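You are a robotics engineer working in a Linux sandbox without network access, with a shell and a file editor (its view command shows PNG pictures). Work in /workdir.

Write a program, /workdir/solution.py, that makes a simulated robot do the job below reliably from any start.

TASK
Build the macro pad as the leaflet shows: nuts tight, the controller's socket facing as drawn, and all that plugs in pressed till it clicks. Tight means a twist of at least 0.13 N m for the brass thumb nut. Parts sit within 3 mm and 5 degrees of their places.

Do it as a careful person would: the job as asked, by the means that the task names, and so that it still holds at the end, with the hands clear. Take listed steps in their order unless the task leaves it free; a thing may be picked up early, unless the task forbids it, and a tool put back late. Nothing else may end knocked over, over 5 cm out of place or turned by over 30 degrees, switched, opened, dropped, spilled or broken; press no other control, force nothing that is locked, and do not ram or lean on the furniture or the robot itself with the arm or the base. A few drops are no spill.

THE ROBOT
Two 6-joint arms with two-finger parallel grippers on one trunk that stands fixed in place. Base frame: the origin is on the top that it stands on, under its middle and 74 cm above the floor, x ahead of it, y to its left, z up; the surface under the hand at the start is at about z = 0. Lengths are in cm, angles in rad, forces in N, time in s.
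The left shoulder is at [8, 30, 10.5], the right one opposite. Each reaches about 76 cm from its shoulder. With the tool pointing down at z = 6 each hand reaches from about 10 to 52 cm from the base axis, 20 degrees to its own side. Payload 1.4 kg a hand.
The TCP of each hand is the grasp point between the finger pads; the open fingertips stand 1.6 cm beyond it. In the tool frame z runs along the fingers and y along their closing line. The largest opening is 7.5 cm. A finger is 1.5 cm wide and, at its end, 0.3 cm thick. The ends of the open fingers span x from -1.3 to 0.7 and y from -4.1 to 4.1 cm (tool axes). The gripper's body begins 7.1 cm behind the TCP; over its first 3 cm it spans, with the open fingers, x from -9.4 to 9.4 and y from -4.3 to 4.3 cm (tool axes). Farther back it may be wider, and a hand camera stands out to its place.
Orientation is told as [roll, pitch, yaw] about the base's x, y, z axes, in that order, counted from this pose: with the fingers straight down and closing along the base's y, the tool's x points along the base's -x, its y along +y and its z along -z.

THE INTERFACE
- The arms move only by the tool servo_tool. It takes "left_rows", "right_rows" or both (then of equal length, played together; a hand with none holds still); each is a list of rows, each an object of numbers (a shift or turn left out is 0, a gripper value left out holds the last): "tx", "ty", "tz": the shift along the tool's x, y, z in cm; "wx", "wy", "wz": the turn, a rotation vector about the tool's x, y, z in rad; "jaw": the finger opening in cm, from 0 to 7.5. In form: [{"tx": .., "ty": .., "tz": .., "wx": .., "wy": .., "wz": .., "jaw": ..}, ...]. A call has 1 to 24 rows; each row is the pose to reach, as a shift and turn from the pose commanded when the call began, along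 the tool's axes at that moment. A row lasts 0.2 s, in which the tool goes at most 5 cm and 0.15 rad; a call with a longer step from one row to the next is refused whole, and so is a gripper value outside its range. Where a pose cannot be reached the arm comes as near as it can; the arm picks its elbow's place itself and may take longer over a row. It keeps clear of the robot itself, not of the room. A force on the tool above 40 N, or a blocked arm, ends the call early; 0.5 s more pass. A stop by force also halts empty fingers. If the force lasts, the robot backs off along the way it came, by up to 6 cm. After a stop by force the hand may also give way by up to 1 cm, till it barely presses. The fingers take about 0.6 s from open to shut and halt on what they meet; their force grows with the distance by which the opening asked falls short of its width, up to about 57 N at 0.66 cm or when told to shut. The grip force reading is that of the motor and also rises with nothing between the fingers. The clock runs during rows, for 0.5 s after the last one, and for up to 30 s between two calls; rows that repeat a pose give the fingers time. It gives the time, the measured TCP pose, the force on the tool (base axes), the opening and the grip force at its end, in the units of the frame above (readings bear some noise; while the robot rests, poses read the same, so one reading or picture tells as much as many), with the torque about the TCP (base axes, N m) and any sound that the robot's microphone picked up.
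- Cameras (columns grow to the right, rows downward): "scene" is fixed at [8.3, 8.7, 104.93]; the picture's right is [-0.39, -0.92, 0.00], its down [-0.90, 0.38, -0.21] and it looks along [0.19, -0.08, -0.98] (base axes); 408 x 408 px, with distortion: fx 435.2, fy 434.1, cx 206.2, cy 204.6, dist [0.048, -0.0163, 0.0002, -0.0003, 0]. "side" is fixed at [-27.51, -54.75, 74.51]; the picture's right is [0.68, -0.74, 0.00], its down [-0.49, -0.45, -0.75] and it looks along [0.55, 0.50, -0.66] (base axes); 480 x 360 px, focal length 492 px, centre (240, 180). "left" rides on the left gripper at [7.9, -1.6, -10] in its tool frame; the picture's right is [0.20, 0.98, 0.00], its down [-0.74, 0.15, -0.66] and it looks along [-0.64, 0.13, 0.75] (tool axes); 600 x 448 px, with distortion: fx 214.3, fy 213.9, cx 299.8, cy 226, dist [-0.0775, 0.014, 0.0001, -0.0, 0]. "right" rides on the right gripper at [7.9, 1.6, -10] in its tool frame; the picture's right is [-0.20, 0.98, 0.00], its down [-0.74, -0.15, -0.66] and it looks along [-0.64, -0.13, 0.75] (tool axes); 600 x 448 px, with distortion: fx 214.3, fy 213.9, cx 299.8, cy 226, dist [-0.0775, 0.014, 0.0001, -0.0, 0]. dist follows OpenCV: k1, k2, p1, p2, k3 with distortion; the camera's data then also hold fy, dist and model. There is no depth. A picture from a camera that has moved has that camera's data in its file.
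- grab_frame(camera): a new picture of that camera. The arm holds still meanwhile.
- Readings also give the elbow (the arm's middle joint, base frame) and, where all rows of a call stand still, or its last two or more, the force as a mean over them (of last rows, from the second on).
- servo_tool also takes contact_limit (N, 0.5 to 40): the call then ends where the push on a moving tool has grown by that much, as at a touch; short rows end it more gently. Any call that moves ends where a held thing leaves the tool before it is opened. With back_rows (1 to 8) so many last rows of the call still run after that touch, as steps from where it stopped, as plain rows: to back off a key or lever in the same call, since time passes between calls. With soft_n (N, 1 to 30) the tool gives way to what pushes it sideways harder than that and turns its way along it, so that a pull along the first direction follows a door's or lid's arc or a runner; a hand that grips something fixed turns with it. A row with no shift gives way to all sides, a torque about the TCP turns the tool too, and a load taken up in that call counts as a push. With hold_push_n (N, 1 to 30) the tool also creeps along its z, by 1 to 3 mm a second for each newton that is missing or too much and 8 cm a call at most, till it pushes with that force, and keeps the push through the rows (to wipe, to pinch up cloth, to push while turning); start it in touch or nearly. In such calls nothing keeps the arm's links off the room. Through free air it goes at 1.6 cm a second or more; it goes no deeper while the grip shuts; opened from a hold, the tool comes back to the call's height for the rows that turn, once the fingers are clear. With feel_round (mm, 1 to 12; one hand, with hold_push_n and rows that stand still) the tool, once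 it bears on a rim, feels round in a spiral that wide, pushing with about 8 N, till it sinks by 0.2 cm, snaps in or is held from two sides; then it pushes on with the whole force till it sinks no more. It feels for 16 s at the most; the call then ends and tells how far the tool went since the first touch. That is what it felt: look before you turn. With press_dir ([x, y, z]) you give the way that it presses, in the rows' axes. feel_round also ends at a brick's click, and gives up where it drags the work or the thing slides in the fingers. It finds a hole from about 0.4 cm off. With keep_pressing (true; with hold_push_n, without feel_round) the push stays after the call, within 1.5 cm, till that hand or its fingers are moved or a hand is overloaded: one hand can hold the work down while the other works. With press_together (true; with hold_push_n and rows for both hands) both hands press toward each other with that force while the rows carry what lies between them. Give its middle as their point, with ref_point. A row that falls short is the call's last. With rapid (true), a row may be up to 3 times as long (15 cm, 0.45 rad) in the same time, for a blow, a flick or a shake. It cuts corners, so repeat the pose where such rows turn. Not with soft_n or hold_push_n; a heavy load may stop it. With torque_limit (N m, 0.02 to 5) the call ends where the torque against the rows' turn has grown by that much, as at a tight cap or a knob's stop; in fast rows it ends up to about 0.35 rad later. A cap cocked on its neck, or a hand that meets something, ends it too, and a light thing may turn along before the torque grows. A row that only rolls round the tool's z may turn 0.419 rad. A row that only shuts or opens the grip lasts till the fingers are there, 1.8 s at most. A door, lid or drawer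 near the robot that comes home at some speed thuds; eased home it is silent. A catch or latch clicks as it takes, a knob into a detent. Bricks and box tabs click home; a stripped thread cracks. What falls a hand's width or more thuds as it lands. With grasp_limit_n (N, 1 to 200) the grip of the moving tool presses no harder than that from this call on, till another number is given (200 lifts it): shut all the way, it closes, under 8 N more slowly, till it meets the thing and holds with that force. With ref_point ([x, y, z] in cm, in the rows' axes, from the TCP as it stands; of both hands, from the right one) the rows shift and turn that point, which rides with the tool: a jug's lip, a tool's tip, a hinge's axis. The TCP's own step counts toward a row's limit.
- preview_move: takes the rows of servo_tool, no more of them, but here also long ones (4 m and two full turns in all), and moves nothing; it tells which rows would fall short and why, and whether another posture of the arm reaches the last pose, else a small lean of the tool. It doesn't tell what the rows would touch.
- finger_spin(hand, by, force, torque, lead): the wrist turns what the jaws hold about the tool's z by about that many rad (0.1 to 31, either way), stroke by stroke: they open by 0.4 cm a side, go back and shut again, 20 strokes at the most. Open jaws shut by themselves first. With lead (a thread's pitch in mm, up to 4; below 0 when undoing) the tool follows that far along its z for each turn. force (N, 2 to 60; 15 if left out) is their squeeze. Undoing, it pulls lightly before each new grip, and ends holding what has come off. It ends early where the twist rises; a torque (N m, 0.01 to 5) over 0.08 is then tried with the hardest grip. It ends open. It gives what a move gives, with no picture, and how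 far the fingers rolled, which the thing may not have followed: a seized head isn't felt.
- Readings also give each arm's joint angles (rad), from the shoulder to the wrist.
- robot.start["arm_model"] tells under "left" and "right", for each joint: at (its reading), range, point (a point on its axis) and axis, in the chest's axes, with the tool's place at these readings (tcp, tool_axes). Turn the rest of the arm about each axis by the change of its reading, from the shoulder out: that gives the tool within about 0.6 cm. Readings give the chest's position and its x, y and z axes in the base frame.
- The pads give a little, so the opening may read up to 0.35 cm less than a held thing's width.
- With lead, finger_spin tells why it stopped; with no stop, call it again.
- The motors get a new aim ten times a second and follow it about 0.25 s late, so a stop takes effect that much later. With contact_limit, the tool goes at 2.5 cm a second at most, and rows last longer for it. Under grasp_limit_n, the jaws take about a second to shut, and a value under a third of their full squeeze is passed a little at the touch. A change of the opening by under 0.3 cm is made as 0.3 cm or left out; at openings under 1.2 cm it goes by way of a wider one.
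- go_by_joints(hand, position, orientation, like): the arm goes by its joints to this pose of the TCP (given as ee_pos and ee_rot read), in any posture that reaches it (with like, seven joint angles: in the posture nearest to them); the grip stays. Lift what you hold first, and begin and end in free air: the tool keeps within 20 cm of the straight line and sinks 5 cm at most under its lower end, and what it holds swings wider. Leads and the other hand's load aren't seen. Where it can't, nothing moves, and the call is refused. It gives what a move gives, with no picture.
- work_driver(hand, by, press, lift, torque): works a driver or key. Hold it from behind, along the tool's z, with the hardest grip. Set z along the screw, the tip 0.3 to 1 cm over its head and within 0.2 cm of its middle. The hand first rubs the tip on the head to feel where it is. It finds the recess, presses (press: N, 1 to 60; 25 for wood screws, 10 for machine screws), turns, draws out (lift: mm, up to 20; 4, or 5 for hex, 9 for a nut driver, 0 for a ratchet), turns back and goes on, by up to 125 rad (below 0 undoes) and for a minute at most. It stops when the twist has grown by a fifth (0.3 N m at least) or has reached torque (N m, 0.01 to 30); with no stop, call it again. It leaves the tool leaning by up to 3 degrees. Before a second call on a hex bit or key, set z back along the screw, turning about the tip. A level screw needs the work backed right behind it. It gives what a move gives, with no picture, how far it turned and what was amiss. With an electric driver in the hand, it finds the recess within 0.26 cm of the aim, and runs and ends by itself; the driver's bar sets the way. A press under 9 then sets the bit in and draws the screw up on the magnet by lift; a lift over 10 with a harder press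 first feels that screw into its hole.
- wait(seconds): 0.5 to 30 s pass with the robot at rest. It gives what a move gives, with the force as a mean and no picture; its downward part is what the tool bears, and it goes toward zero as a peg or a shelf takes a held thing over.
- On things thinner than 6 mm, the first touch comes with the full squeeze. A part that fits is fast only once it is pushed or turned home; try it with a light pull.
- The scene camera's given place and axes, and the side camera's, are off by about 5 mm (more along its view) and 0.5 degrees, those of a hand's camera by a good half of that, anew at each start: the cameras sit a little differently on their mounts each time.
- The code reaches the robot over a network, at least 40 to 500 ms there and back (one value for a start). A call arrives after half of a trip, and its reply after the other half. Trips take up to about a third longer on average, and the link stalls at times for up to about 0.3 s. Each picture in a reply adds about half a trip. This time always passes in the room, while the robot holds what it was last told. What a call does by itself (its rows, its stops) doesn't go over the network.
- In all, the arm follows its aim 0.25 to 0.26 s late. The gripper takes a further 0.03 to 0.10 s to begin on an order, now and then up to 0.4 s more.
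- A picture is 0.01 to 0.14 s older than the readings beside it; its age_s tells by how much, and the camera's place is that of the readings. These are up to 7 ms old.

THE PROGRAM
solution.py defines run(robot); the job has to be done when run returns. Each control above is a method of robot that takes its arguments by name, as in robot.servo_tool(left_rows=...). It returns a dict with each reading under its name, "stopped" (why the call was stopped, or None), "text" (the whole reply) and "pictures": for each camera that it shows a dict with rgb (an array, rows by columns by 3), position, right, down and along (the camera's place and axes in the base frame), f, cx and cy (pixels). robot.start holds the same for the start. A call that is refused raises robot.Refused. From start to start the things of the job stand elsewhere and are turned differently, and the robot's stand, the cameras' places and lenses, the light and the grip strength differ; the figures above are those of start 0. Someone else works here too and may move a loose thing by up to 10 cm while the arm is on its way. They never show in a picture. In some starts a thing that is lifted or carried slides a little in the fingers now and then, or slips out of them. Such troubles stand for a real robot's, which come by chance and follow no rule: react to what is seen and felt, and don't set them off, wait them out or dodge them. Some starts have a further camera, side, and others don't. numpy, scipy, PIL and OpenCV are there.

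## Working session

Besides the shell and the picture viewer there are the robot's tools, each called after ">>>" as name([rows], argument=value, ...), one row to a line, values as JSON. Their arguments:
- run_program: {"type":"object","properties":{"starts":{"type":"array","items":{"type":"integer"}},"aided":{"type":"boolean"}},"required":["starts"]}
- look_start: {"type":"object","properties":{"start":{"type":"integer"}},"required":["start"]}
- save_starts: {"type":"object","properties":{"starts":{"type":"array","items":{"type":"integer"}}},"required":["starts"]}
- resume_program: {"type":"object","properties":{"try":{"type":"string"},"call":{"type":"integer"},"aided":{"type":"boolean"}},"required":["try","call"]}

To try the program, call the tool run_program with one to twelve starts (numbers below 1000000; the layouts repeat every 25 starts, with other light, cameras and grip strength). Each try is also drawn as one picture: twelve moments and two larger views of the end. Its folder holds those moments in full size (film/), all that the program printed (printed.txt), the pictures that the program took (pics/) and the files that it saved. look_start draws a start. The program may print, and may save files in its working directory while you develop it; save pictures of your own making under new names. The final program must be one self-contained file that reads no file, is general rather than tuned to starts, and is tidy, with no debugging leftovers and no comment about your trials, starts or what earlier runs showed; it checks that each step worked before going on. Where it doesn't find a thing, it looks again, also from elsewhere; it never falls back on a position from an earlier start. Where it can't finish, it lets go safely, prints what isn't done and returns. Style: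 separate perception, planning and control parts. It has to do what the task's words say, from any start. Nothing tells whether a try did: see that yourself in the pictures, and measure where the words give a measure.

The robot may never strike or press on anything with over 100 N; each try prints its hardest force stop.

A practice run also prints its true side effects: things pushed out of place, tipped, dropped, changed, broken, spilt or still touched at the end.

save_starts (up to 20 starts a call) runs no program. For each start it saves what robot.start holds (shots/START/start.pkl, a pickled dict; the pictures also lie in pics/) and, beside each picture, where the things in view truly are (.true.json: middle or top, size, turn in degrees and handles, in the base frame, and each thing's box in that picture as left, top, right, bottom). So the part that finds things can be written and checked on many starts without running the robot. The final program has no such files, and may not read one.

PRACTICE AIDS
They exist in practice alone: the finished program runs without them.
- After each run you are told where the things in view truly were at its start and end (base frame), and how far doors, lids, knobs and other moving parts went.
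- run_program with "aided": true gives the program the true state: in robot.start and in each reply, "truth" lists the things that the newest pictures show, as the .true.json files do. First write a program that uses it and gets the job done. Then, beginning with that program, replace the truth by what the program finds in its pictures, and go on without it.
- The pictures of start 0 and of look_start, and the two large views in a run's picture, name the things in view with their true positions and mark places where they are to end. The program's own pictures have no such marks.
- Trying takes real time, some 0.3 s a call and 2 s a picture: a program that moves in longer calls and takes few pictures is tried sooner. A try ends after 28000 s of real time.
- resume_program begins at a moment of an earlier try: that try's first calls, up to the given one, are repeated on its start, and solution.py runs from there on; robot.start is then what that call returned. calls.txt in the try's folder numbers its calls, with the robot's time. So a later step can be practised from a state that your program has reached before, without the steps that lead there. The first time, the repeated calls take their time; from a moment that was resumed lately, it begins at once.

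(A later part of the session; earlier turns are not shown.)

```bash
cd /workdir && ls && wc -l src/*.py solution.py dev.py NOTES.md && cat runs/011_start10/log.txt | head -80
```

```text
NOTES.md
__pycache__
build.sh
col.py
dev.py
fing.py
leaf.py
lib.py
pics
prep.py
runs
shots
solution.py
src
start0
study1.py
study2.py
study3.py
t.py
t2.py
tab.py
v
    9 src/00_head.py
   95 src/10_geometry.py
  162 src/20_kinematics.py
   70 src/25_kit.py
  240 src/30_view.py
  172 src/32_plates.py
  131 src/34_atlas.py
   93 src/40_scene.py
  161 src/50_room.py
   33 src/55_grasps.py
   82 src/60_arm.py
   45 src/70_job.py
   64 solution.py
   56 dev.py
   28 NOTES.md
 1441 total
top frame [41.8  -4.96  1.49] yaw 74.1 lean [ 0.03 -0.08] 8
switch plate [22.64 -7.33  1.5 ] yaw -89.8 lean [ 0.03 -0.2 ] 11
circuit board [ 15.57 -50.02   0.99] yaw -141.9 lean [-3.86 -5.61] 8
spacer [ 39.57 -51.53   1.4 ] yaw 89.8 lean [-0.02 -0.17] 6
cork sheet [ 39.67 -28.03   1.39] yaw 89.8 lean [0.02 0.11] 10
base [ 24.58 -29.7    0.81] yaw 91.3 lean [ 0.03 -0.17] 10
===== cork sheet
right 0.8999999999999999 [0.   0.   0.96] yaw 180.0 lean [0. 0.]
seen 137 146 [ 39.58 -28.08   1.34] yaw 89.8 lean [-0.19 -0.37]
mark [ 39.66 -28.03   1.39] yaw 89.8 lean [-0.01  0.11]
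down stopped=None w=6.8 gf=0.0 F=[0.9, -0.2, 0.4] t=72.5 [-0.02 -0.   -0.05  0.   -0.   -0.  ] 0.7134082066157337
grip stopped=None w=5.54 gf=13.0 F=[0.0, -0.1, 0.8] t=74.5 [-0.04  0.03  0.09 -0.    0.   -0.  ]
lifted stopped=None w=5.54 gf=13.1 F=[0.0, 1.0, -0.3] t=76.2
in hand 98 102 [ 0.18  0.06  0.11  0.55 -0.22  0.23]
pad 52 52 [ 24.56 -29.61   0.79] yaw 91.5 lean [ 0.1  -0.24]
mark [ 24.59 -29.69   0.81] yaw 91.3 lean [ 0.03 -0.3 ]
hover [ 0.04 -0.02  2.98  0.2  -0.16  0.02]
placed 0.7176139979583035 stopped=None w=5.54 gf=12.9 F=[0.8, 1.2, 2.9] t=82.9 [ 0.02 -0.02  0.86 -0.14 -0.07 -0.23]
in hand 93 101 [-0.    0.    0.02 -0.13  0.4  -0.  ]
result 135 146 [ 0.09  0.04  0.09 -0.09 -0.09  0.16]
===== circuit board
right 0.6 [0.   0.   0.98] yaw 180.0 lean [0. 0.]
seen 144 146 [ 15.55 -49.96   1.07] yaw -142.1 lean [-3.91 -5.74]
mark [ 15.58 -50.02   1.  ] yaw -142.0 lean [-3.81 -5.69]
down stopped=None w=6.75 gf=0.1 F=[-0.6, -1.3, 0.4] t=97.3 [ 0.08 -0.06 -0.09 -0.   -0.    0.  ] 0.0886315615145199
touch stopped=None w=6.75 gf=0.2 F=[-0.5, -0.2, 3.8] t=98.6 [-0.01 -0.03 -0.02 -0.   -0.    0.  ] [0.81 0.84 0.89 0.92 0.15 0.13 0.23 0.2 ]
grip stopped=None w=5.54 gf=14.6 F=[-0.3, -0.9, 2.6] t=100.3 [ 0.06  0.09 -0.   -0.01  0.01  0.01]
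lifted stopped=None w=5.54 gf=14.3 F=[-0.2, -0.8, -1.5] t=102.0
in hand 97 102 [0.06 0.12 0.06 0.77 0.07 0.22]
pad 59 61 [ 24.64 -29.57   1.02] yaw 91.6 lean [ 0.19 -0.14]
mark [ 24.58 -29.6    1.05] yaw 91.5 lean [ 0.05 -0.02]
hover [-0.07  0.05  2.74  0.12  0.1  -0.06]
placed 0.5906795248013263 stopped=None w=5.54 gf=14.2 F=[0.7, -0.1, 0.1] t=115.0 [ 0.08 -0.01  0.71 -0.17  0.14 -0.07]
in hand 91 102 [-0.   -0.   -0.    0.08 -0.24  0.01]
result 133 146 [-0.03  0.08  0.02 -0.55 -0.2  -0.27]
===== spacer
right 0.8999999999999999 [0.   0.   0.96] yaw -0.0 lean [0. 0.]
seen 238 238 [ 39.55 -51.67   1.47] yaw 89.5 lean [-0.23  0.34]
mark [ 39.57 -51.54   1.4 ] yaw 89.7 lean [-0.04 -0.15]
down stopped=None w=6.86 gf=0.2 F=[-1.2, 0.9, 0.2] t=128.1 [-0.1  -0.02 -0.05 -0.   -0.    0.  ] 0.8416546422687545
grip stopped=None w=5.57 gf=10.8 F=[3.0, -2.2, 0.5] t=129.8 [ 0.   -0.03  0.13  0.   -0.   -0.  ]
lifted stopped=None w=5.57 gf=10.7 F=[-1.6, 0.2, -0.4] t=131.5
in hand 179 190 [ 0.1   0.02  0.02 -0.39 -0.2   0.1 ]
pad 56 58 [ 24.64 -29.72   1.15] yaw 91.3 lean [ 0.07 -0.01]
mark [ 24.55 -29.66   1.17] yaw 91.3 lean [ 0.02 -0.03]
hover [ 0.05  0.06  2.53  0.26 -0.13  0.01]
placed 0.6826684884907785 stopped=None w=5.57 gf=10.8 F=[0.5, -1.1, 0.9] t=140.9 [-0.07 -0.22  0.84 -0.27  0.17  0.15]
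in hand 177 189 [ 0.05  0.01  0.01 -0.27  0.04  0.03]
result 228 238 [-0.08  0.    0.08  0.5  -0.06  0.01]
===== switch plate
right 0.3 [0.   0.   0.91] yaw -0.0 lean [0. 0.]
seen 254 254 [22.56 -7.22  1.45] yaw -89.7 lean [-0.22 -0.16]
mark [22.63 -7.32  1.49] yaw -89.9 lean [-0.   -0.15]
down stopped=None w=6.75 gf=0.1 F=[-1.0, -0.2, 0.3] t=153.8 [ 0.08 -0.01  0.06  0.   -0.    0.01] 0.7913339424951169
grip stopped=None w=5.6 gf=14.9 F=[-0.4, 1.0, -0.1] t=155.4 [ 0.09  0.07  0.18 -0.    0.    0.01]
lifted stopped=None w=5.6 gf=14.7 F=[-0.6, -0.2, -1.7] t=157.2
in hand 205 208 [ 0.04 -0.08  0.03  0.49  0.26 -0.21]
pad 136 136 [ 24.65 -29.7    1.29] yaw 91.1 lean [-0.42 -1.39]
mark [ 24.56 -29.72   1.4 ] yaw 91.2 lean [0.01 0.07]
hover [ 0.02  0.07  2.39 -0.02  0.21  0.08]
placed 0.6976806629759655 stopped=None w=5.6 gf=14.8 F=[0.1, 0.1, -0.3] t=168.4 [ 0.01 -0.11  0.78 -0.17  0.22  0.07]
in hand 200 209 [ 0.    0.    0.01 -0.08  0.02 -0.03]
result 250 254 [ 0.08  0.1   0.31 -0.14  0.43  0.21]
===== top frame
right 1.2 [0.   0.   0.91] yaw 180.0 lean [0. 0.]
seen 228 238 [41.69 -4.83  1.53] yaw 74.2 lean [ 0.19 -0.3 ]
mark [41.78 -4.95  1.49] yaw 74.1 lean [ 0.11 -0.07]
down stopped=None w=6.78 gf=0.1 F=[-0.1, 0.3, -0.2] t=180.2 [-0.1  -0.05 -0.03 -0.   -0.   -0.  ] 0.8537053453627459
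grip stopped=None w=5.57 gf=12.8 F=[-0.4, -0.1, -0.3] t=182.1 [-0.04  0.02  0.29 -0.    0.    0.  ]
lifted stopped=None w=5.57 gf=13.2 F=[-2.6, -1.1, -2.5] t=183.4
in hand 184 189 [-0.04  0.04  0.01  0.11 -0.07  0.09]
pad 144 158 [ 24.6  -29.77   2.08] yaw 91.2 lean [-0.55 -0.49]
mark [ 24.5  -29.67   1.99] yaw 91.3 lean [-0.36 -0.07]
hover [ 0.06 -0.02  2.21 -0.17 -0.1   0.11]
placed 0.7545222687585111 stopped=None w=5.57 gf=13.4 F=[-1.0, 0.6, 3.7] t=190.7 [ 0.03 -0.11  0.91 -0.2  -0.23 -0.11]
in hand 173 189 [ 0.03  0.    0.02  0.04 -0.08 -0.11]
result 231 238 [-0.02 -0.06  0.39 -1.13  0.44 -0.01]
```

```bash
cd /workdir && cat src/00_head.py src/10_geometry.py src/20_kinematics.py src/25_kit.py
```

```text
"""Builds the macro pad of the leaflet.  Lengths are in cm, angles in rad."""
import functools
import itertools
import math

import cv2
import numpy as np
from scipy.spatial.transform import Rotation

# ================================================================ geometry

UP = np.array([0.0, 0.0, 1.0])
TOOL_DOWN = np.diag([-1.0, 1.0, -1.0])


def norm(v):
    return math.sqrt(np.dot(v, v))


def cross(a, b):
    return np.array([a[1] * b[2] - a[2] * b[1], a[2] * b[0] - a[0] * b[2], a[0] * b[1] - a[1] * b[0]])


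def unit(v):
    return v / np.maximum(np.linalg.norm(v, axis=-1, keepdims=True), 1e-12)


def rotation(vector):
    return cv2.Rodrigues(np.asarray(vector, float))[0]


def turn_vector(matrix):
    return Rotation.from_matrix(matrix[:3, :3]).as_rotvec()


def pose(rot=np.eye(3), shift=(0, 0, 0)):
    out = np.eye(4)
    out[:3, :3], out[:3, 3] = rot, shift
    return out


def shifted(x=0.0, y=0.0, z=0.0):
    return pose(shift=(x, y, z))


def flat_pose(x=0.0, y=0.0, z=0.0, yaw=0.0):
    return pose(rotation(UP * yaw), (x, y, z))


def twisted(twist):
    """The pose given by a shift and a rotation vector."""
    return pose(rotation(twist[3:]), twist[:3])


def twist_of(frame):
    return np.r_[frame[:3, 3], turn_vector(frame)]


def inverse(frame):
    return pose(frame[:3, :3].T, -frame[:3, :3].T @ frame[:3, 3])


def adjoint(frame):
    """Takes a small motion (shift, turn) from a frame's axes to its parent's."""
    turn, out = frame[:3, :3], np.zeros((6, 6))
    out[:3, :3] = out[3:, 3:] = turn
    out[:3, 3:] = np.cross(frame[:3, 3], turn.T).T
    return out


def carry(frame, points):
    return np.asarray(points, float) @ frame[:3, :3].T + frame[:3, 3]


def yaw_of(frame):
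    return math.atan2(frame[1, 0], frame[0, 0])


def tilt_of(frame):
    return math.acos(np.clip(frame[2, 2], -1, 1))


def wrapped(angle, period=2 * math.pi):
    return (angle + period / 2) % period - period / 2


def tool_pose(position, yaw=0.0, pitch=0.0):
    return pose(rotation(UP * yaw) @ rotation([0, pitch, 0]) @ TOOL_DOWN, position)


def hand_yaw(hand):
    return math.atan2(-hand[0, 1], hand[1, 1])


def levelled(frame, height):
    return flat_pose(frame[0, 3], frame[1, 3], height, yaw_of(frame))


def blend(start, end, share):
    """The pose a share of the way from one pose to another."""
    turn = rotation(share * turn_vector(start[:3, :3].T @ end[:3, :3]))
    return pose(start[:3, :3] @ turn, start[:3, 3] + share * (end[:3, 3] - start[:3, 3]))


# ================================================================ arm model

JOINTS = [0, 1, 3, 4, 5, 6]      # the third of the seven readings is a dummy


def angle_about(axis, start, end):
    start, end = start - axis * (axis @ start), end - axis * (axis @ end)
    return math.atan2(axis @ cross(start, end), start @ end)


class Chain:
    """Forward and inverse kinematics of one arm as its motors tell them."""

    def __init__(self, model, chest):
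        self.rest = np.array(model["at"])[JOINTS]
        self.limits = np.array(model["range"])[JOINTS]
        self.axes = unit(np.array(model["axis"])[JOINTS])
        self.points = np.array(model["point"])[JOINTS] + chest
        axes = Rotation.from_matrix(np.array(model["tool_axes"]).T).as_matrix()
        self.tool = pose(axes, np.array(model["tcp"]) + chest)
        self.wrist = self.points[5] + self.axes[5] * (self.axes[5] @ (self.points[4] - self.points[5]))
        self.foot = self.points[0][:2]

    def forward(self, joints):
        """The tool's pose, and each joint's axis and a point on it."""
        frame, axes, points = np.eye(4), [], []
        for axis, point, angle in zip(self.axes, self.points, joints - self.rest):
            axes.append(frame[:3, :3] @ axis)
            points.append(carry(frame, point))
            turn = rotation(axis * angle)
            frame = frame @ pose(turn, point - turn @ point)
        return frame @ self.tool, np.array(axes), np.array(points)

    def solve(self, target, stretch=False):
        """The elbow-up joint angles for a tool pose, limits aside; if it is too far, None or a stretched arm."""
        swing, hinge, _, _, nod, roll = self.axes
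        base, shoulder, elbow, knuckle = self.points[:4]
        motion = target @ inverse(self.tool)
        wrist = carry(motion, self.wrist)
        q1 = angle_about(swing, self.wrist - base, wrist - base)
        back = rotation(-q1 * swing)
        wrist, turn = base + back @ (wrist - base), back @ motion[:3, :3]
        side = hinge @ cross(nod, roll)
        q5 = (math.asin(np.clip(hinge @ turn @ roll, -1, 1)) - math.asin(hinge @ roll)) * np.sign(side)
        pitch = angle_about(hinge, rotation(q5 * nod) @ roll, turn @ roll)
        q6 = angle_about(roll, nod, rotation(-q5 * nod) @ rotation(-pitch * hinge) @ turn @ nod)
        span = wrist + rotation(pitch * hinge) @ (knuckle - self.wrist) - shoulder
        upper, fore = elbow - shoulder, knuckle - elbow
        cosine = (span @ span - upper @ upper - fore @ fore) / (2 * norm(upper) * norm(fore))
        if abs(cosine) > 1 and not stretch:
            return None
        q3 = math.acos(np.clip(cosine, -1, 1)) - angle_about(hinge, upper, fore)
        q2 = angle_about(hinge, upper + rotation(q3 * hinge) @ fore, span)
        joints = self.rest + [q1, q2, q3, pitch - q2 - q3, q5, q6]
        joints[[0, 5]] = wrapped(joints[[0, 5]])
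        return joints

    def slack(self, joints):
        """How far each joint is from the nearer end of its range."""
        return np.minimum(joints - self.limits[:, 0], self.limits[:, 1] - joints)


class Body:
    """Where a hand and its camera truly are: the motors' readings with the errors found in pictures.

    The errors are, six numbers each: the readings' origin, the joints' zeros, the joints' sag and
    the camera's mount.
    """

    SPREAD = np.r_[[1.5] * 3, [0.02] * 3, [0.02] * 3, 0.06, 0.04, 0.05, [0.005] * 6, [0.05] * 3, [0.005] * 3]
    MASSES = (1.0, 1.0, 0.5, 0.9)     # upper arm, forearm, wrist, hand (kg, roughly)

    def __init__(self, side, start):
        self.side = side
        self.chain = Chain(start["arm_model"][side], np.array(start["chest position"]))
        picture = start["pictures"][side]
        axes = Rotation.from_matrix(np.c_[picture["right"], picture["down"], picture["along"]])
        self.mount = inverse(read_pose(start, side)) @ pose(axes.as_matrix(), picture["position"])
        self.errors = np.zeros(len(self.SPREAD))

    def loads(self, joints):
        """The weight's torque on each joint (N m)."""
        tool, axes, points = self.chain.forward(joints)
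        middles = [(points[1] + points[2]) / 2, (points[2] + points[3]) / 2, points[4], carry(tool, [-3, 0, -10])]
        torques = np.zeros(6)
        for last, middle, mass in zip((1, 2, 4, 5), middles, self.MASSES):
            torques[:last + 1] += (np.cross(middle - points, -UP * mass * 0.098) * axes).sum(1)[:last + 1]
        return torques

    def _origin(self):
        foot = shifted(*self.chain.foot)
        return foot @ twisted(self.errors[:6]) @ inverse(foot)

    def camera_in_hand(self):
        return twisted(self.errors[18:]) @ self.mount

    def joints(self, reading):
        """The true joint angles at a reading of the tool's pose."""
        joints = self.chain.solve(self._origin() @ reading, stretch=True)
        return joints + self.errors[6:12] + self.errors[12:18] * self.loads(joints)

    def hand(self, reading):
        """The hand's true pose at a reading of the tool's pose."""
        return self.chain.forward(self.joints(reading))[0]

    def reading_for(self, hand):
        """What the tool's pose reads when the hand has this true pose."""
        joints = self.chain.solve(hand, stretch=True) - self.errors[6:12]
        unloaded = joints - self.errors[12:18] * self.loads(joints)
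        unloaded = joints - self.errors[12:18] * self.loads(unloaded)
        return inverse(self._origin()) @ self.chain.forward(unloaded)[0]

    def slack(self, joints):
        """How far each joint is from the nearer end of its range, truly or by its reading."""
        return np.minimum(self.chain.slack(joints), self.chain.slack(joints - self.errors[6:12]))

    def posture(self, hand, least_slack=0.04):
        """The true joint angles for a pose of the hand; None if it is out of reach."""
        joints = self.chain.solve(hand)
        return joints if joints is not None and self.slack(joints).min() > least_slack else None

    def leaning(self, hand, most=0.9):
        """The pose with the fingers leant outward as little as is needed to reach it; None if that won't do."""
        outward = unit(hand[:2, 3] - self.chain.foot)
        for lean in np.arange(0, most + 0.01, 0.05):
            leant = pose(rotation(lean * np.array([outward[1], -outward[0], 0])) @ hand[:3, :3], hand[:3, 3])
            if self.posture(leant, 0.02) is not None:
                return leant
        return None

    def arm_balls(self, joints):
        """Balls (x, y, z, radius) that fill the arm from its foot to its forearm."""
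        _, _, points = self.chain.forward(joints)
        foot = np.r_[self.chain.foot, 3.0]
        links = ((foot, points[1], 3, 4.4), (points[1], points[2], 8, 3.8), (points[2], points[3], 8, 3.8))
        return np.array([np.r_[a + (b - a) * share, radius] for a, b, count, radius in links
                         for share in np.linspace(0, 1, count)])

    def hand_balls(self, joints):
        """Balls that fill the wrist, the gripper's body and the camera."""
        tool, _, points = self.chain.forward(joints)
        lens = self.mount[:3, 3]
        local = [(-4.4, y, -9.5, 3.0) for y in (-3, 3)] + [(-7, y, -8.5, 2.0) for y in (-3.5, 3.5)]
        local += [(-1.5, y, -7.5, 1.8) for y in (-4.5, 4.5)] + [(-4.4, 0, z, 3.6) for z in (-12, -16)]
        local += [(*(lens + [0.3, 0, -0.8]), 2.0), (4, lens[1], -12.5, 1.6), (1, lens[1], -14, 1.6)]
        local = np.array(local, float)
        local[:, :3] = carry(tool, local[:, :3])
        return np.vstack([local, np.r_[points[4], 4.2], np.r_[points[3], 4.2], np.r_[(points[3] + points[4]) / 2, 4.2]])

    def error_twists(self, reading):
        """How each error moves the camera: one column each, a shift at the origin and a turn."""
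        joints = self.joints(reading)
        tool, axes, points = self.chain.forward(joints)
        hinges = np.vstack([np.cross(points, axes).T, axes.T])
        return np.hstack([adjoint(shifted(*self.chain.foot)), hinges, hinges * self.loads(joints), adjoint(tool)])


def read_pose(reply, side):
    turn = Rotation.from_euler("xyz", reply[side + "_ee_rot"]).as_matrix()
    return pose(turn @ TOOL_DOWN, reply[side + "_ee_pos"])


# ================================================================ the kit, as the leaflet draws it

# The pad's axes: u runs from the controller to the knob, the USB socket faces +v, z is up.
HALF_LENGTH, HALF_WIDTH = 10.0, 2.8
POST_U, POST_TOP = 8.8, 3.2
STICK_TOP = 1.2
CONTROLLER_U, KNOB_U = -5.8, 5.4
KEY_U = {"red": -3.25, "yellow": -1.35, "green": 0.55, "blue": 2.45}

# Colours, as ranges of brightness, warmth and greenness (see tones).
SHADES = {
    "grey": ((-1.0, 0.45), (0.11, 0.24), (-0.05, 0.03)),
    "white": ((0.05, 1.2), (0.14, 0.33), (-0.04, 0.04)),
    "cork": ((-0.6, 0.4), (0.62, 0.95), (0.0, 0.11)),
    "orange": ((-0.6, 0.4), (1.0, 1.9), (-0.1, 0.14)),
    "board": ((-1.3, 0.4), (-0.3, 0.25), (0.17, 1.0)),
    "dark": ((-3.0, -0.85), (-0.15, 0.3), (-0.1, 0.1)),
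}


def rim_samples(u, v, half_u, half_v, corner, inward=False):
    """Points (u, v) along a rounded rectangle, each with the direction that leads off the plate."""
    rows = []
    for quarter in range(4):
        angle = quarter * math.pi / 2
        out, along = np.array([math.cos(angle), math.sin(angle)]), np.array([-math.sin(angle), math.cos(angle)])
        deep, long = (half_u, half_v) if quarter % 2 == 0 else (half_v, half_u)
        straight = long - max(corner, 0.25)
        if straight > 0.1:
            rows += [np.r_[out * deep + along * t, out] for t in np.linspace(-straight, straight, int(5 * straight) + 2)]
        for turn in (0.39, 1.18) if corner > 0.2 else ():
            slant = out * math.cos(turn) + along * math.sin(turn)
            rows.append(np.r_[out * (deep - corner) + along * (long - corner) + slant * corner, slant])
    return (np.array(rows) + [u, v, 0, 0]) * ([1, 1, -1, -1] if inward else 1)


class Plate:
    """A layer of the pad.  Its frame's origin is the middle of its top."""

    def __init__(self, name, shade, thickness, windows=(), marks=(), two_way=True, holed=True):
        self.name, self.shade, self.thickness, self.two_way = name, shade, thickness, two_way
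        self.windows = list(windows)      # u, half length, half width
        self.marks = list(marks)          # the same, for things that stand on it
        rims = [rim_samples(0, 0, HALF_LENGTH, HALF_WIDTH, 0.6)]
        rims += [rim_samples(u, 0, half_u, half_v, 0, True) for u, half_u, half_v in windows]
        rims += [rim_samples(u, 0, 0.3, 0.3, 0.3, True) for u in (-POST_U, POST_U) if holed]
        samples = np.vstack(rims)
        self.points, self.normals = (np.c_[samples[:, i:i + 2], np.zeros(len(samples))] for i in (0, 2))
        self.outer = np.arange(len(samples)) < len(rims[0])
        self.round_hole = np.abs(np.abs(samples[:, 0]) - POST_U) + np.abs(samples[:, 1]) < 0.5

    def covers(self, u, v):
        """Whether the plate's top is at these places."""
        inside = (np.abs(u) < HALF_LENGTH) & (np.abs(v) < HALF_WIDTH)
        for middle, half_u, half_v in self.windows + self.marks:
            inside &= (np.abs(u - middle) > half_u) | (np.abs(v) > half_v)
        return inside


BASE = Plate("base", "grey", 0.8, holed=False)
CORK = Plate("cork sheet", "cork", 0.2)
BOARD = Plate("circuit board", "board", 0.16, marks=[(CONTROLLER_U, 0.85, 1.6), (KNOB_U, 0.6, 0.6)], two_way=False)
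SPACER = Plate("spacer", "white", 0.2, [(0, 7.15, 2.0)])
SWITCH_PLATE = Plate("switch plate", "white", 0.3, [(CONTROLLER_U, 1.0, 1.8), (KNOB_U, 0.75, 0.75)]
                     + [(u, 0.7, 0.7) for u in KEY_U.values()], two_way=False)
TOP_FRAME = Plate("top frame", "orange", 0.3, [(0, 7.15, 2.0)])
LAYERS = (BASE, CORK, BOARD, SPACER, SWITCH_PLATE, TOP_FRAME)
HALF_TURN = flat_pose(yaw=math.pi)
```

```bash
cd /workdir && cat src/30_view.py src/32_plates.py
```

```text
# ================================================================ perception: pictures

TABLE_RGB = np.array([95.0, 105.0, 115.0])      # every picture is balanced to give the table this colour

ROUND = np.linspace(0, 2 * math.pi, 16, endpoint=False)

# A finger, as corners of slices across it: x from, x to, thickness, z.
WIDE_OPEN, FINGERTIP = 7.5, 1.56
FINGER_SLICES = ((-0.55, 0.61, 0.28, FINGERTIP), (-2.53, 0.69, 0.65, -0.9), (-6.2, 0.8, 2.6, -5.3), (-7.0, 0.8, 2.6, -7.0))


def finger_corners(opening, side):
    return np.array([(x, side * (opening / 2 + y), z) for far, near, thick, z in FINGER_SLICES
                     for x in (far, near) for y in (0, thick)])


def box_corners(xs, ys, zs):
    return np.array([(x, y, z) for x in xs for y in ys for z in zs], float)


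class Lens:
    def __init__(self, picture):
        self.focal = np.array([picture["f"], picture.get("fy", picture["f"])])
        self.middle = np.array([picture["cx"], picture["cy"]])
        self.bend = np.array(picture.get("dist", [0.0] * 5))[:2]
        self.height, self.width = picture["rgb"].shape[:2]

    def _stretch(self, flat):
        square = np.minimum((flat * flat).sum(-1, keepdims=True), 4.0)
        return 1 + self.bend[0] * square + self.bend[1] * square ** 2

    def project(self, points):
        """Pixels of points in the camera's frame; what lies behind it lands far outside."""
        flat = points[..., :2] / np.maximum(points[..., 2:], 1e-2)
        return flat * self._stretch(flat) * self.focal + self.middle

    def rays(self, pixels):
        bent = (np.asarray(pixels, float) - self.middle) / self.focal
        flat = bent
        for _ in range(8):
            flat = bent / self._stretch(flat)
        return np.concatenate([flat, np.ones_like(flat[..., :1])], -1)


def sample(image, pixels, method=cv2.INTER_LINEAR, border=cv2.BORDER_REPLICATE):
    """The image's values at pixels of any array shape."""
    grid = np.clip(pixels, -1e4, 1e4).astype(np.float32)
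    shape = grid.shape[:-1]
    if grid.ndim != 3:
        grid = grid.reshape(-1, 1, 2)
    return cv2.remap(image, grid, None, method, borderMode=border).reshape(shape + image.shape[2:])


def tones(rgb):
    """Brightness, warmth (red over blue) and greenness, as logarithms; the table's are all 0."""
    r, g, b = np.moveaxis(np.log((rgb + 10) / (TABLE_RGB + 10).astype(np.float32)), -1, 0)
    return np.stack([(r + g + b) / 3, r - b, g - (r + b) / 2], -1)


def fill_hull(image, pixels, value):
    if len(pixels) > 2:
        corners = np.round(np.clip(pixels, -2000, 2000) * 8).astype(np.int32)
        cv2.fillConvexPoly(image, cv2.convexHull(corners), value, shift=3)


def beside_gripper(lens, body, opening):
    """The pixels of a hand's camera that its own gripper leaves free."""
    to_camera = inverse(body.camera_in_hand())
    solids = [box_corners((-8, -0.1), (-4.7, 4.7), (-6.9, -9.5)), box_corners((-8, -1), (-4, 4), (-9, -15))]
    for side in (-1, 1):
        corners = finger_corners(opening, side)
        solids += [corners[i:i + 8] for i in (0, 4, 8)]
    free = np.ones((lens.height, lens.width), np.uint8)
    for corners in solids:
        fill_hull(free, lens.project(carry(to_camera, corners)), 0)
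    return free


class View:
    """A picture of a hand's camera, with the arm's state when it was taken."""

    def __init__(self, picture, body, reading, opening, robot_balls=(), last_table=TABLE_RGB):
        self.body, self.reading, self.opening = body, reading, opening
        self.lens = Lens(picture)
        self.raw = picture["rgb"]
        self.robot_balls = robot_balls
        self.update()
        self.mask_robot()
        self.table = self._table_colour(last_table)

    def update(self):
        """Takes up the arm's latest calibration."""
        self.hand = self.body.hand(self.reading)
        self.camera = self.hand @ self.body.camera_in_hand()

    def mask_robot(self):
        self.free = beside_gripper(self.lens, self.body, self.opening)
        self.forget()
        for ball in self.robot_balls:
            middle = carry(inverse(self.camera), ball[:3])
            if middle[2] > 0.3 * ball[3] and norm(middle) > 1.2 * ball[3]:
                first = unit(cross(middle, [1.0, 0.1, 0]))
                second = unit(cross(middle, first))
                rim = middle + ball[3] * (np.outer(np.cos(ROUND), first) + np.outer(np.sin(ROUND), second))
                fill_hull(self.free, self.lens.project(rim[rim[:, 2] > 0.5]), 0)

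    def mask_solid(self, corners):
        """Leaves out what a convex thing hides."""
        fill_hull(self.free, self.project(corners), 0)
        self.forget("clearance")

    def _table_colour(self, last):
        small = cv2.resize(self.raw, None, fx=0.25, fy=0.25, interpolation=cv2.INTER_AREA).astype(float) + 1
        rgb = small[cv2.resize(self.free, small.shape[1::-1], interpolation=cv2.INTER_NEAREST) > 0]
        blue = np.log(rgb[:, 2] / rgb[:, 0])
        green = np.log(rgb[:, 1]) - np.log(rgb[:, 0] * rgb[:, 2]) / 2
        like = (blue > 0.07) & (blue < 0.42) & (np.abs(green - 0.01) < 0.07) & (rgb[:, 1] > 45)
        if like.mean() < 0.08:
            return last
        counts, bins = np.histogram(blue[like], np.arange(0.07, 0.43, 0.01))
        usual = bins[np.convolve(counts, np.ones(5), "same").argmax()] + 0.005
        return np.median(rgb[like & (np.abs(blue - usual) < 0.03)], 0)

    def rgb(self):
        return cv2.GaussianBlur(self.raw.astype(np.float32), (0, 0), 0.7) * (TABLE_RGB / self.table).astype(np.float32)

    def tones(self):
        return tones(cv2.GaussianBlur(self.rgb, (0, 0), 0.7))

    def clearance(self):
        """Each pixel's distance from the gripper and from the picture's border."""
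        framed = cv2.copyMakeBorder(self.free, 1, 1, 1, 1, cv2.BORDER_CONSTANT, value=0)
        return cv2.distanceTransform(framed, cv2.DIST_L2, 3)[1:-1, 1:-1]

    def bare(self):
        """The pixels that show bare table."""
        return cv2.erode((table_like(self.tones) & (self.clearance > 3)).astype(np.uint8), np.ones((2, 2)))

    def forget(self, *names):
        """Frees the working copies of the picture; they are made again when needed."""
        for name in names or ("rgb", "tones", "clearance"):
            self.__dict__.pop(name, None)

    def project(self, points):
        return self.lens.project(carry(inverse(self.camera), points))

    def shows(self, pixels, margin=2.0):
        return sample(self.clearance, pixels, cv2.INTER_NEAREST, cv2.BORDER_CONSTANT) > margin

    def on_plane(self, pixels, height):
        """Where the rays through these pixels meet a level plane; far away if they do not."""
        rays, eye = self.lens.rays(pixels) @ self.camera[:3, :3].T, self.camera[:3, 3]
        return eye + rays * (height - eye[2]) / np.minimum(rays[..., 2:], -1e-3)

    def sharpness(self, points):
        return level_sharpness(self.lens, self.camera, points)


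def finger_rims(opening):
    """Points along the outlines of both fingertips as the hand's camera sees them, and the outlines' directions."""
    points, ways = [], []
    for side in (-1, 1):
        corners = finger_corners(opening, side)[[7, 3, 2, 0, 4]]
        for start, end, count in zip(corners, corners[1:], (8, 3, 3, 8)):
            points += [start + share * (end - start) for share in np.linspace(0.2, 0.8, count)]
            ways += [side * (end - start)] * count
    return np.array(points), np.array(ways)


def camera_shift(views):
    """How far a hand's camera is from its stated place, judged by where its views show the fingertips."""
    grey = np.median([view.rgb.mean(-1) for view in views], 0).astype(np.float32)
    points, ways = finger_rims(views[0].opening)
    shift = np.zeros(3)

    def seen(local):
        return views[0].lens.project(carry(inverse(views[0].body.mount), local - shift))

    for reach in (9, 7, 4, 2, 2):
        pixels, offsets = seen(points), np.arange(-reach, reach + 0.1, 0.25)
        along = unit(seen(points + 0.01 * ways) - pixels)
        across = np.c_[-along[:, 1], along[:, 0]]
        profiles = sample(grey, pixels[:, None] + across[:, None] * offsets[:, None], cv2.INTER_CUBIC)
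        gaps = offsets[np.gradient(profiles, axis=1).argmax(1)]
        effect = np.stack([((seen(points - 1e-3 * axis) - pixels) * across).sum(1) / 1e-3 for axis in np.eye(3)], 1)
        step = np.zeros(3)
        for _ in range(5):
            weighed = effect.T / ((reach / 6) ** 2 + (gaps - effect @ step) ** 2)
            step = np.linalg.solve(weighed @ effect + np.eye(3) / 0.3 ** 2, weighed @ gaps - shift / 0.3 ** 2)
        shift = shift + step
    return shift


def level_sharpness(lens, camera, points):
    """Pixels per cm with which a camera sees a level surface at these points."""
    local = carry(inverse(camera), points)
    return lens.focal[0] * np.sqrt(np.abs(camera[2, 3] - points[..., 2]) / np.maximum(local[..., 2], 1.0) ** 3)


def table_like(tone):
    """Bare table, shadows included."""
    light, warm, green = np.moveaxis(tone, -1, 0)
    return (np.abs(warm) < 0.085) & (np.abs(green) < 0.055) & (light > -0.6) & (light < 0.4)


class Grid:
    """Cells over the table; rows run along x, columns along y."""

    def __init__(self, step, xs=(-8, 64), ys=(-100, 50)):
        self.step, self.corner = step, np.array([xs[0], ys[0]], float)
        self.x, self.y = np.meshgrid(np.arange(*xs, step), np.arange(*ys, step), indexing="ij")
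        self.shape = self.x.shape

    def points(self, height):
        return np.stack([self.x, self.y, np.full(self.shape, float(height))], -1)

    def pixels(self, points):
        return ((np.asarray(points)[..., :2] - self.corner) / self.step)[..., ::-1]

    def place(self, pixels):
        return np.asarray(pixels, float)[..., ::-1] * self.step + self.corner


def mosaic(views, grid, height):
    """The views' colours on a level plane, each cell from the view that shows it best, and how well."""
    points = grid.points(height)
    rgb, best = np.zeros(grid.shape + (3,), np.float32), np.zeros(grid.shape, np.float32)
    for view in views:
        pixels = view.project(points)
        worth = view.sharpness(points) * view.shows(pixels, 4)
        worth *= (view.camera[2, 3] - height) / np.linalg.norm(points - view.camera[:3, 3], axis=-1)
        better = worth > best
        rgb[better], best[better] = sample(view.rgb, pixels)[better], worth[better]
    return rgb, best


# ================================================================ perception: plates

TONE_BLUR = np.array([0.12, 0.04, 0.04], np.float32)
EDGE_MIX = np.array([[0.33, 0.33, 0.33], [1.0, 0, -0.85], [-0.6, 1.1, -0.5]], np.float32).T


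def likeness(tone, shade):
    """How well tones match a shade, from 0 to 1."""
    low, high = np.array(SHADES[shade], np.float32).T
    beyond = np.maximum(np.maximum(low - tone, tone - high), 0) / TONE_BLUR
    return np.exp(-0.5 * (beyond * beyond).sum(-1))


def steps_along(profiles, width):
    """At each place of the profiles, the mean over the samples before it less that over those after it."""
    kernel = np.r_[np.ones(width), 0, -np.ones(width)].astype(np.float32) / width
    return cv2.filter2D(profiles, -1, kernel[None], borderType=cv2.BORDER_REPLICATE)


def trace_rims(view, plate, frame, reach, chosen=slice(None)):
    """Looks for a plate's rims within reach (pixels) of where its pose puts them.

    Gives, for the samples that the view shows: how the pose moves each across its rim, how far it
    is from the rim in the picture, that distance's spread (infinite where no rim is seen).
    """
    points, normals = plate.points[chosen].copy(), plate.normals[chosen]
    to_camera = inverse(view.camera) @ frame

    def seen(local):
        return view.lens.project(carry(to_camera, local))

    pixels = seen(points)
    along = unit(seen(points + 0.02 * np.cross(UP, normals)) - pixels)
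    across = np.c_[-along[:, 1], along[:, 0]]
    outward = ((seen(points + 0.02 * normals) - pixels) * across).sum(1) / 0.02
    across *= np.sign(outward)[:, None]
    flank = np.maximum(((seen(points - UP * plate.thickness) - pixels) * across).sum(1), 0)
    points[:, 2] -= (flank > 0) * plate.thickness * (0.5 if reach < 4 else 1.0)
    pixels = seen(points)
    keep = view.shows(pixels, 4) & (np.abs(outward) > 2.5)
    if keep.sum() < 4:
        return np.zeros((0, 6)), np.zeros(0), np.zeros(0)
    points, pixels, across, flank = points[keep], pixels[keep], across[keep], flank[keep]

    pitch = 0.5 if reach < 4 else 1.0
    offsets = np.arange(-math.ceil(reach / pitch) - 4, math.ceil(reach / pitch) + 5) * pitch
    line = pixels[:, None] + across[:, None] * offsets[:, None]
    rgb = sample(view.rgb, line)
    step = steps_along(likeness(tones(rgb), plate.shade), 4)
    if reach < 4:
        slope = np.linalg.norm(steps_along(rgb @ EDGE_MIX, 1), axis=-1)
        worth = slope * np.clip(cv2.dilate(step, np.ones((1, 5))) / 0.3, 0, 1) / 3.0
    else:
        worth = step * 3.0 * np.exp(-0.5 * (offsets / reach) ** 2)
    worth = worth * view.shows(line, 2)
    rows, best = np.arange(len(worth)), worth[:, 4:-4].argmax(1) + 4
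    before, peak, after = (worth[rows, best + i] for i in (-1, 0, 1))
    found = (peak > 1.0) & (peak >= before) & (peak >= after)
    gaps = offsets[best] + pitch * 0.5 * (before - after) / np.minimum(before - 2 * peak + after, -1e-6)
    spreads = (0.3 + 1.0 / np.maximum(peak, 1.0) + 1.2 * flank) if reach < 4 else reach / 4 + flank / 2
    spreads = spreads * np.where(plate.round_hole[chosen][keep], 2.0, 1.0)
    moves = np.stack([((seen(points + 1e-3 * axis) - pixels) * across).sum(1) / 1e-3 for axis in np.eye(3)], 1)
    return np.hstack([moves, np.cross(points, moves)]), np.where(found, gaps, 0), np.where(found, spreads, np.inf)


def rim_equations(effect, gaps, spreads, prior_firm, prior_pull):
    """Normal equations of the rim samples, with those that disagree with the rest weighed down."""
    step = np.zeros(6)
    for _ in range(4):
        weights = 1 / (spreads ** 2 + (gaps - effect @ step) ** 2)
        weights *= 1 / (1 + ((gaps - effect @ step) / (3 * spreads)) ** 2)
        firm, pull = effect.T @ (effect * weights[:, None]), -effect.T @ (weights * gaps)
        step = -np.linalg.solve(firm + prior_firm, pull + prior_pull)
    agreeing = np.isfinite(spreads) & (np.abs(gaps - effect @ step) < 2 * spreads)
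    return firm, pull, step, agreeing


def fit_rims(views, plate, start, spread, reaches, chosen=slice(None)):
    """A plate's pose near a guess; the last normal equations; how many samples agree, and of how many."""
    frame, prior = start, np.diag(np.asarray(spread, float) ** -2)
    for reach in reaches:
        traces = [trace_rims(view, plate, frame, reach, chosen) for view in views]
        effect, gaps, spreads = (np.concatenate(part) for part in zip(*traces))
        firm, pull, step, agreeing = rim_equations(effect, gaps, spreads, prior, prior @ twist_of(inverse(start) @ frame))
        frame = frame @ twisted(step)
    return frame, firm, pull + firm @ step, int(agreeing.sum()), len(agreeing)


class Sighting:
    """What one view tells about a plate's pose relative to its camera."""

    def __init__(self, view, plate, guess, spread, reaches=(6, 3, 2, 2), chosen=slice(None)):
        self.view = view
        self.frame, firm, pull, self.agreeing, self.shown = fit_rims([view], plate, guess, spread, reaches, chosen)
        self.relative = inverse(view.camera) @ self.frame
        into_plate = adjoint(inverse(self.frame) @ view.hand)
        noise = into_plate @ np.diag(VIEW_NOISE ** 2) @ into_plate.T
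        loosen = np.linalg.inv(np.eye(6) + firm @ noise)
        self.firm, self.pull = loosen @ firm, loosen @ pull

    @property
    def good(self):
        return self.agreeing >= 30 and self.agreeing > 0.45 * self.shown

    def linearised(self, frame):
        gap = twist_of(inverse(self.view.camera @ self.relative) @ frame)
        weight = 1 / (1 + gap @ self.firm @ gap / 12)
        return weight * self.firm, weight * (self.firm @ gap + self.pull)


def match_plate(plate, grid, evidence):
    """The level poses (x, y, yaw) at which a plate best covers the evidence for it, with their scores."""
    span = np.arange(-28, 29) * grid.step
    x, y = np.meshgrid(span, span, indexing="ij")
    best, turns = np.full(grid.shape, -9.0, np.float32), np.zeros(grid.shape)
    for yaw in np.arange(0, math.pi if plate.two_way else 2 * math.pi, math.pi / 36):
        u, v = x * math.cos(yaw) + y * math.sin(yaw), y * math.cos(yaw) - x * math.sin(yaw)
        top = plate.covers(u, v)
        beside = ~top & (np.abs(u) < HALF_LENGTH + 1.0) & (np.abs(v) < HALF_WIDTH + 1.0)
        kernel = top / top.sum() - 0.8 * beside / beside.sum()
        score = cv2.filter2D(evidence, -1, kernel.astype(np.float32), borderType=cv2.BORDER_CONSTANT)
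        turns[score > best] = yaw
        best = np.maximum(best, score)
    peaks = np.argwhere((best == cv2.dilate(best, np.ones((13, 13)))) & (best > 0.2))
    found = [(float(best[i, j]), (grid.x[i, j], grid.y[i, j], turns[i, j])) for i, j in peaks]
    return sorted(found, reverse=True)


def best_views(views, frame, count):
    """The views that show most of a plate, and most sharply."""
    marks = carry(frame, [(u, v, 0) for u in (-10, -5, 0, 5, 10) for v in (-2.8, 2.8)])
    worth = [(np.minimum(view.sharpness(marks), 12) * view.shows(view.project(marks), 4)).sum() for view in views]
    return [views[i] for i in np.argsort(worth)[::-1][:count] if worth[i] > 20]


def lift_plate(views, plate, place):
    """A plate's full pose from its level pose in a mosaic, and the share of its rims that is seen."""
    height = plate.thickness + (0 if plate is BASE else STICK_TOP)
    level = flat_pose(place[0], place[1], height, place[2])
    views, fits = best_views(views, level, 5), []
    leans = [(0, 0)] if plate is BASE else [(0, 0), (0.25, 0), (-0.25, 0), (0, 0.08), (0, -0.08)]
    spread = [2, 2, 0.2, 0.03, 0.02, 0.2] if plate is BASE else [2, 2, 0.7, 0.15, 0.08, 0.2]
    for lean in leans if views else ():
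        frame, _, _, agreeing, shown = fit_rims(views, plate, level @ twisted([0, 0, 0, *lean, 0]), spread, (12, 10, 7, 5, 3, 3))
        fits.append((agreeing / max(shown, 60), frame))
        if fits[0][0] > 0.8:
            break
    return max(fits, key=lambda fit: fit[0], default=(0.0, level))


def find_plates(views, plates, allowed, taken):
    """For each plate that is found: its pose and the share of its rims that is seen."""
    grid = Grid(0.4, (-8, 60), (-92, 40))
    rgb, worth = mosaic(views, grid, 1.2)
    tone, found = tones(rgb), {}
    for plate in plates:
        evidence = (likeness(tone, plate.shade) * (worth > 1) * allowed(grid.x, grid.y)).astype(np.float32)
        matches = match_plate(plate, grid, evidence)
        fits = [lift_plate(views, plate, place) + (score,) for score, place in matches[:3] if score > 0.5 * matches[0][0]]
        others = list(taken) + [frame for frame, _ in found.values()]
        fits = [fit for fit in fits if not any(same_place(fit[1], other) for other in others)]
        if fits:
            share, frame, _ = max(fits, key=lambda fit: fit[0] + 0.5 * fit[2])
            found[plate] = frame, share
    return found


def same_place(first, second):
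    gap = twist_of(inverse(first) @ second)
    return norm(gap[:2]) < 1.5 and abs(wrapped(yaw_of(first) - yaw_of(second), math.pi)) < 0.1 and abs(gap[2]) < 0.12
```

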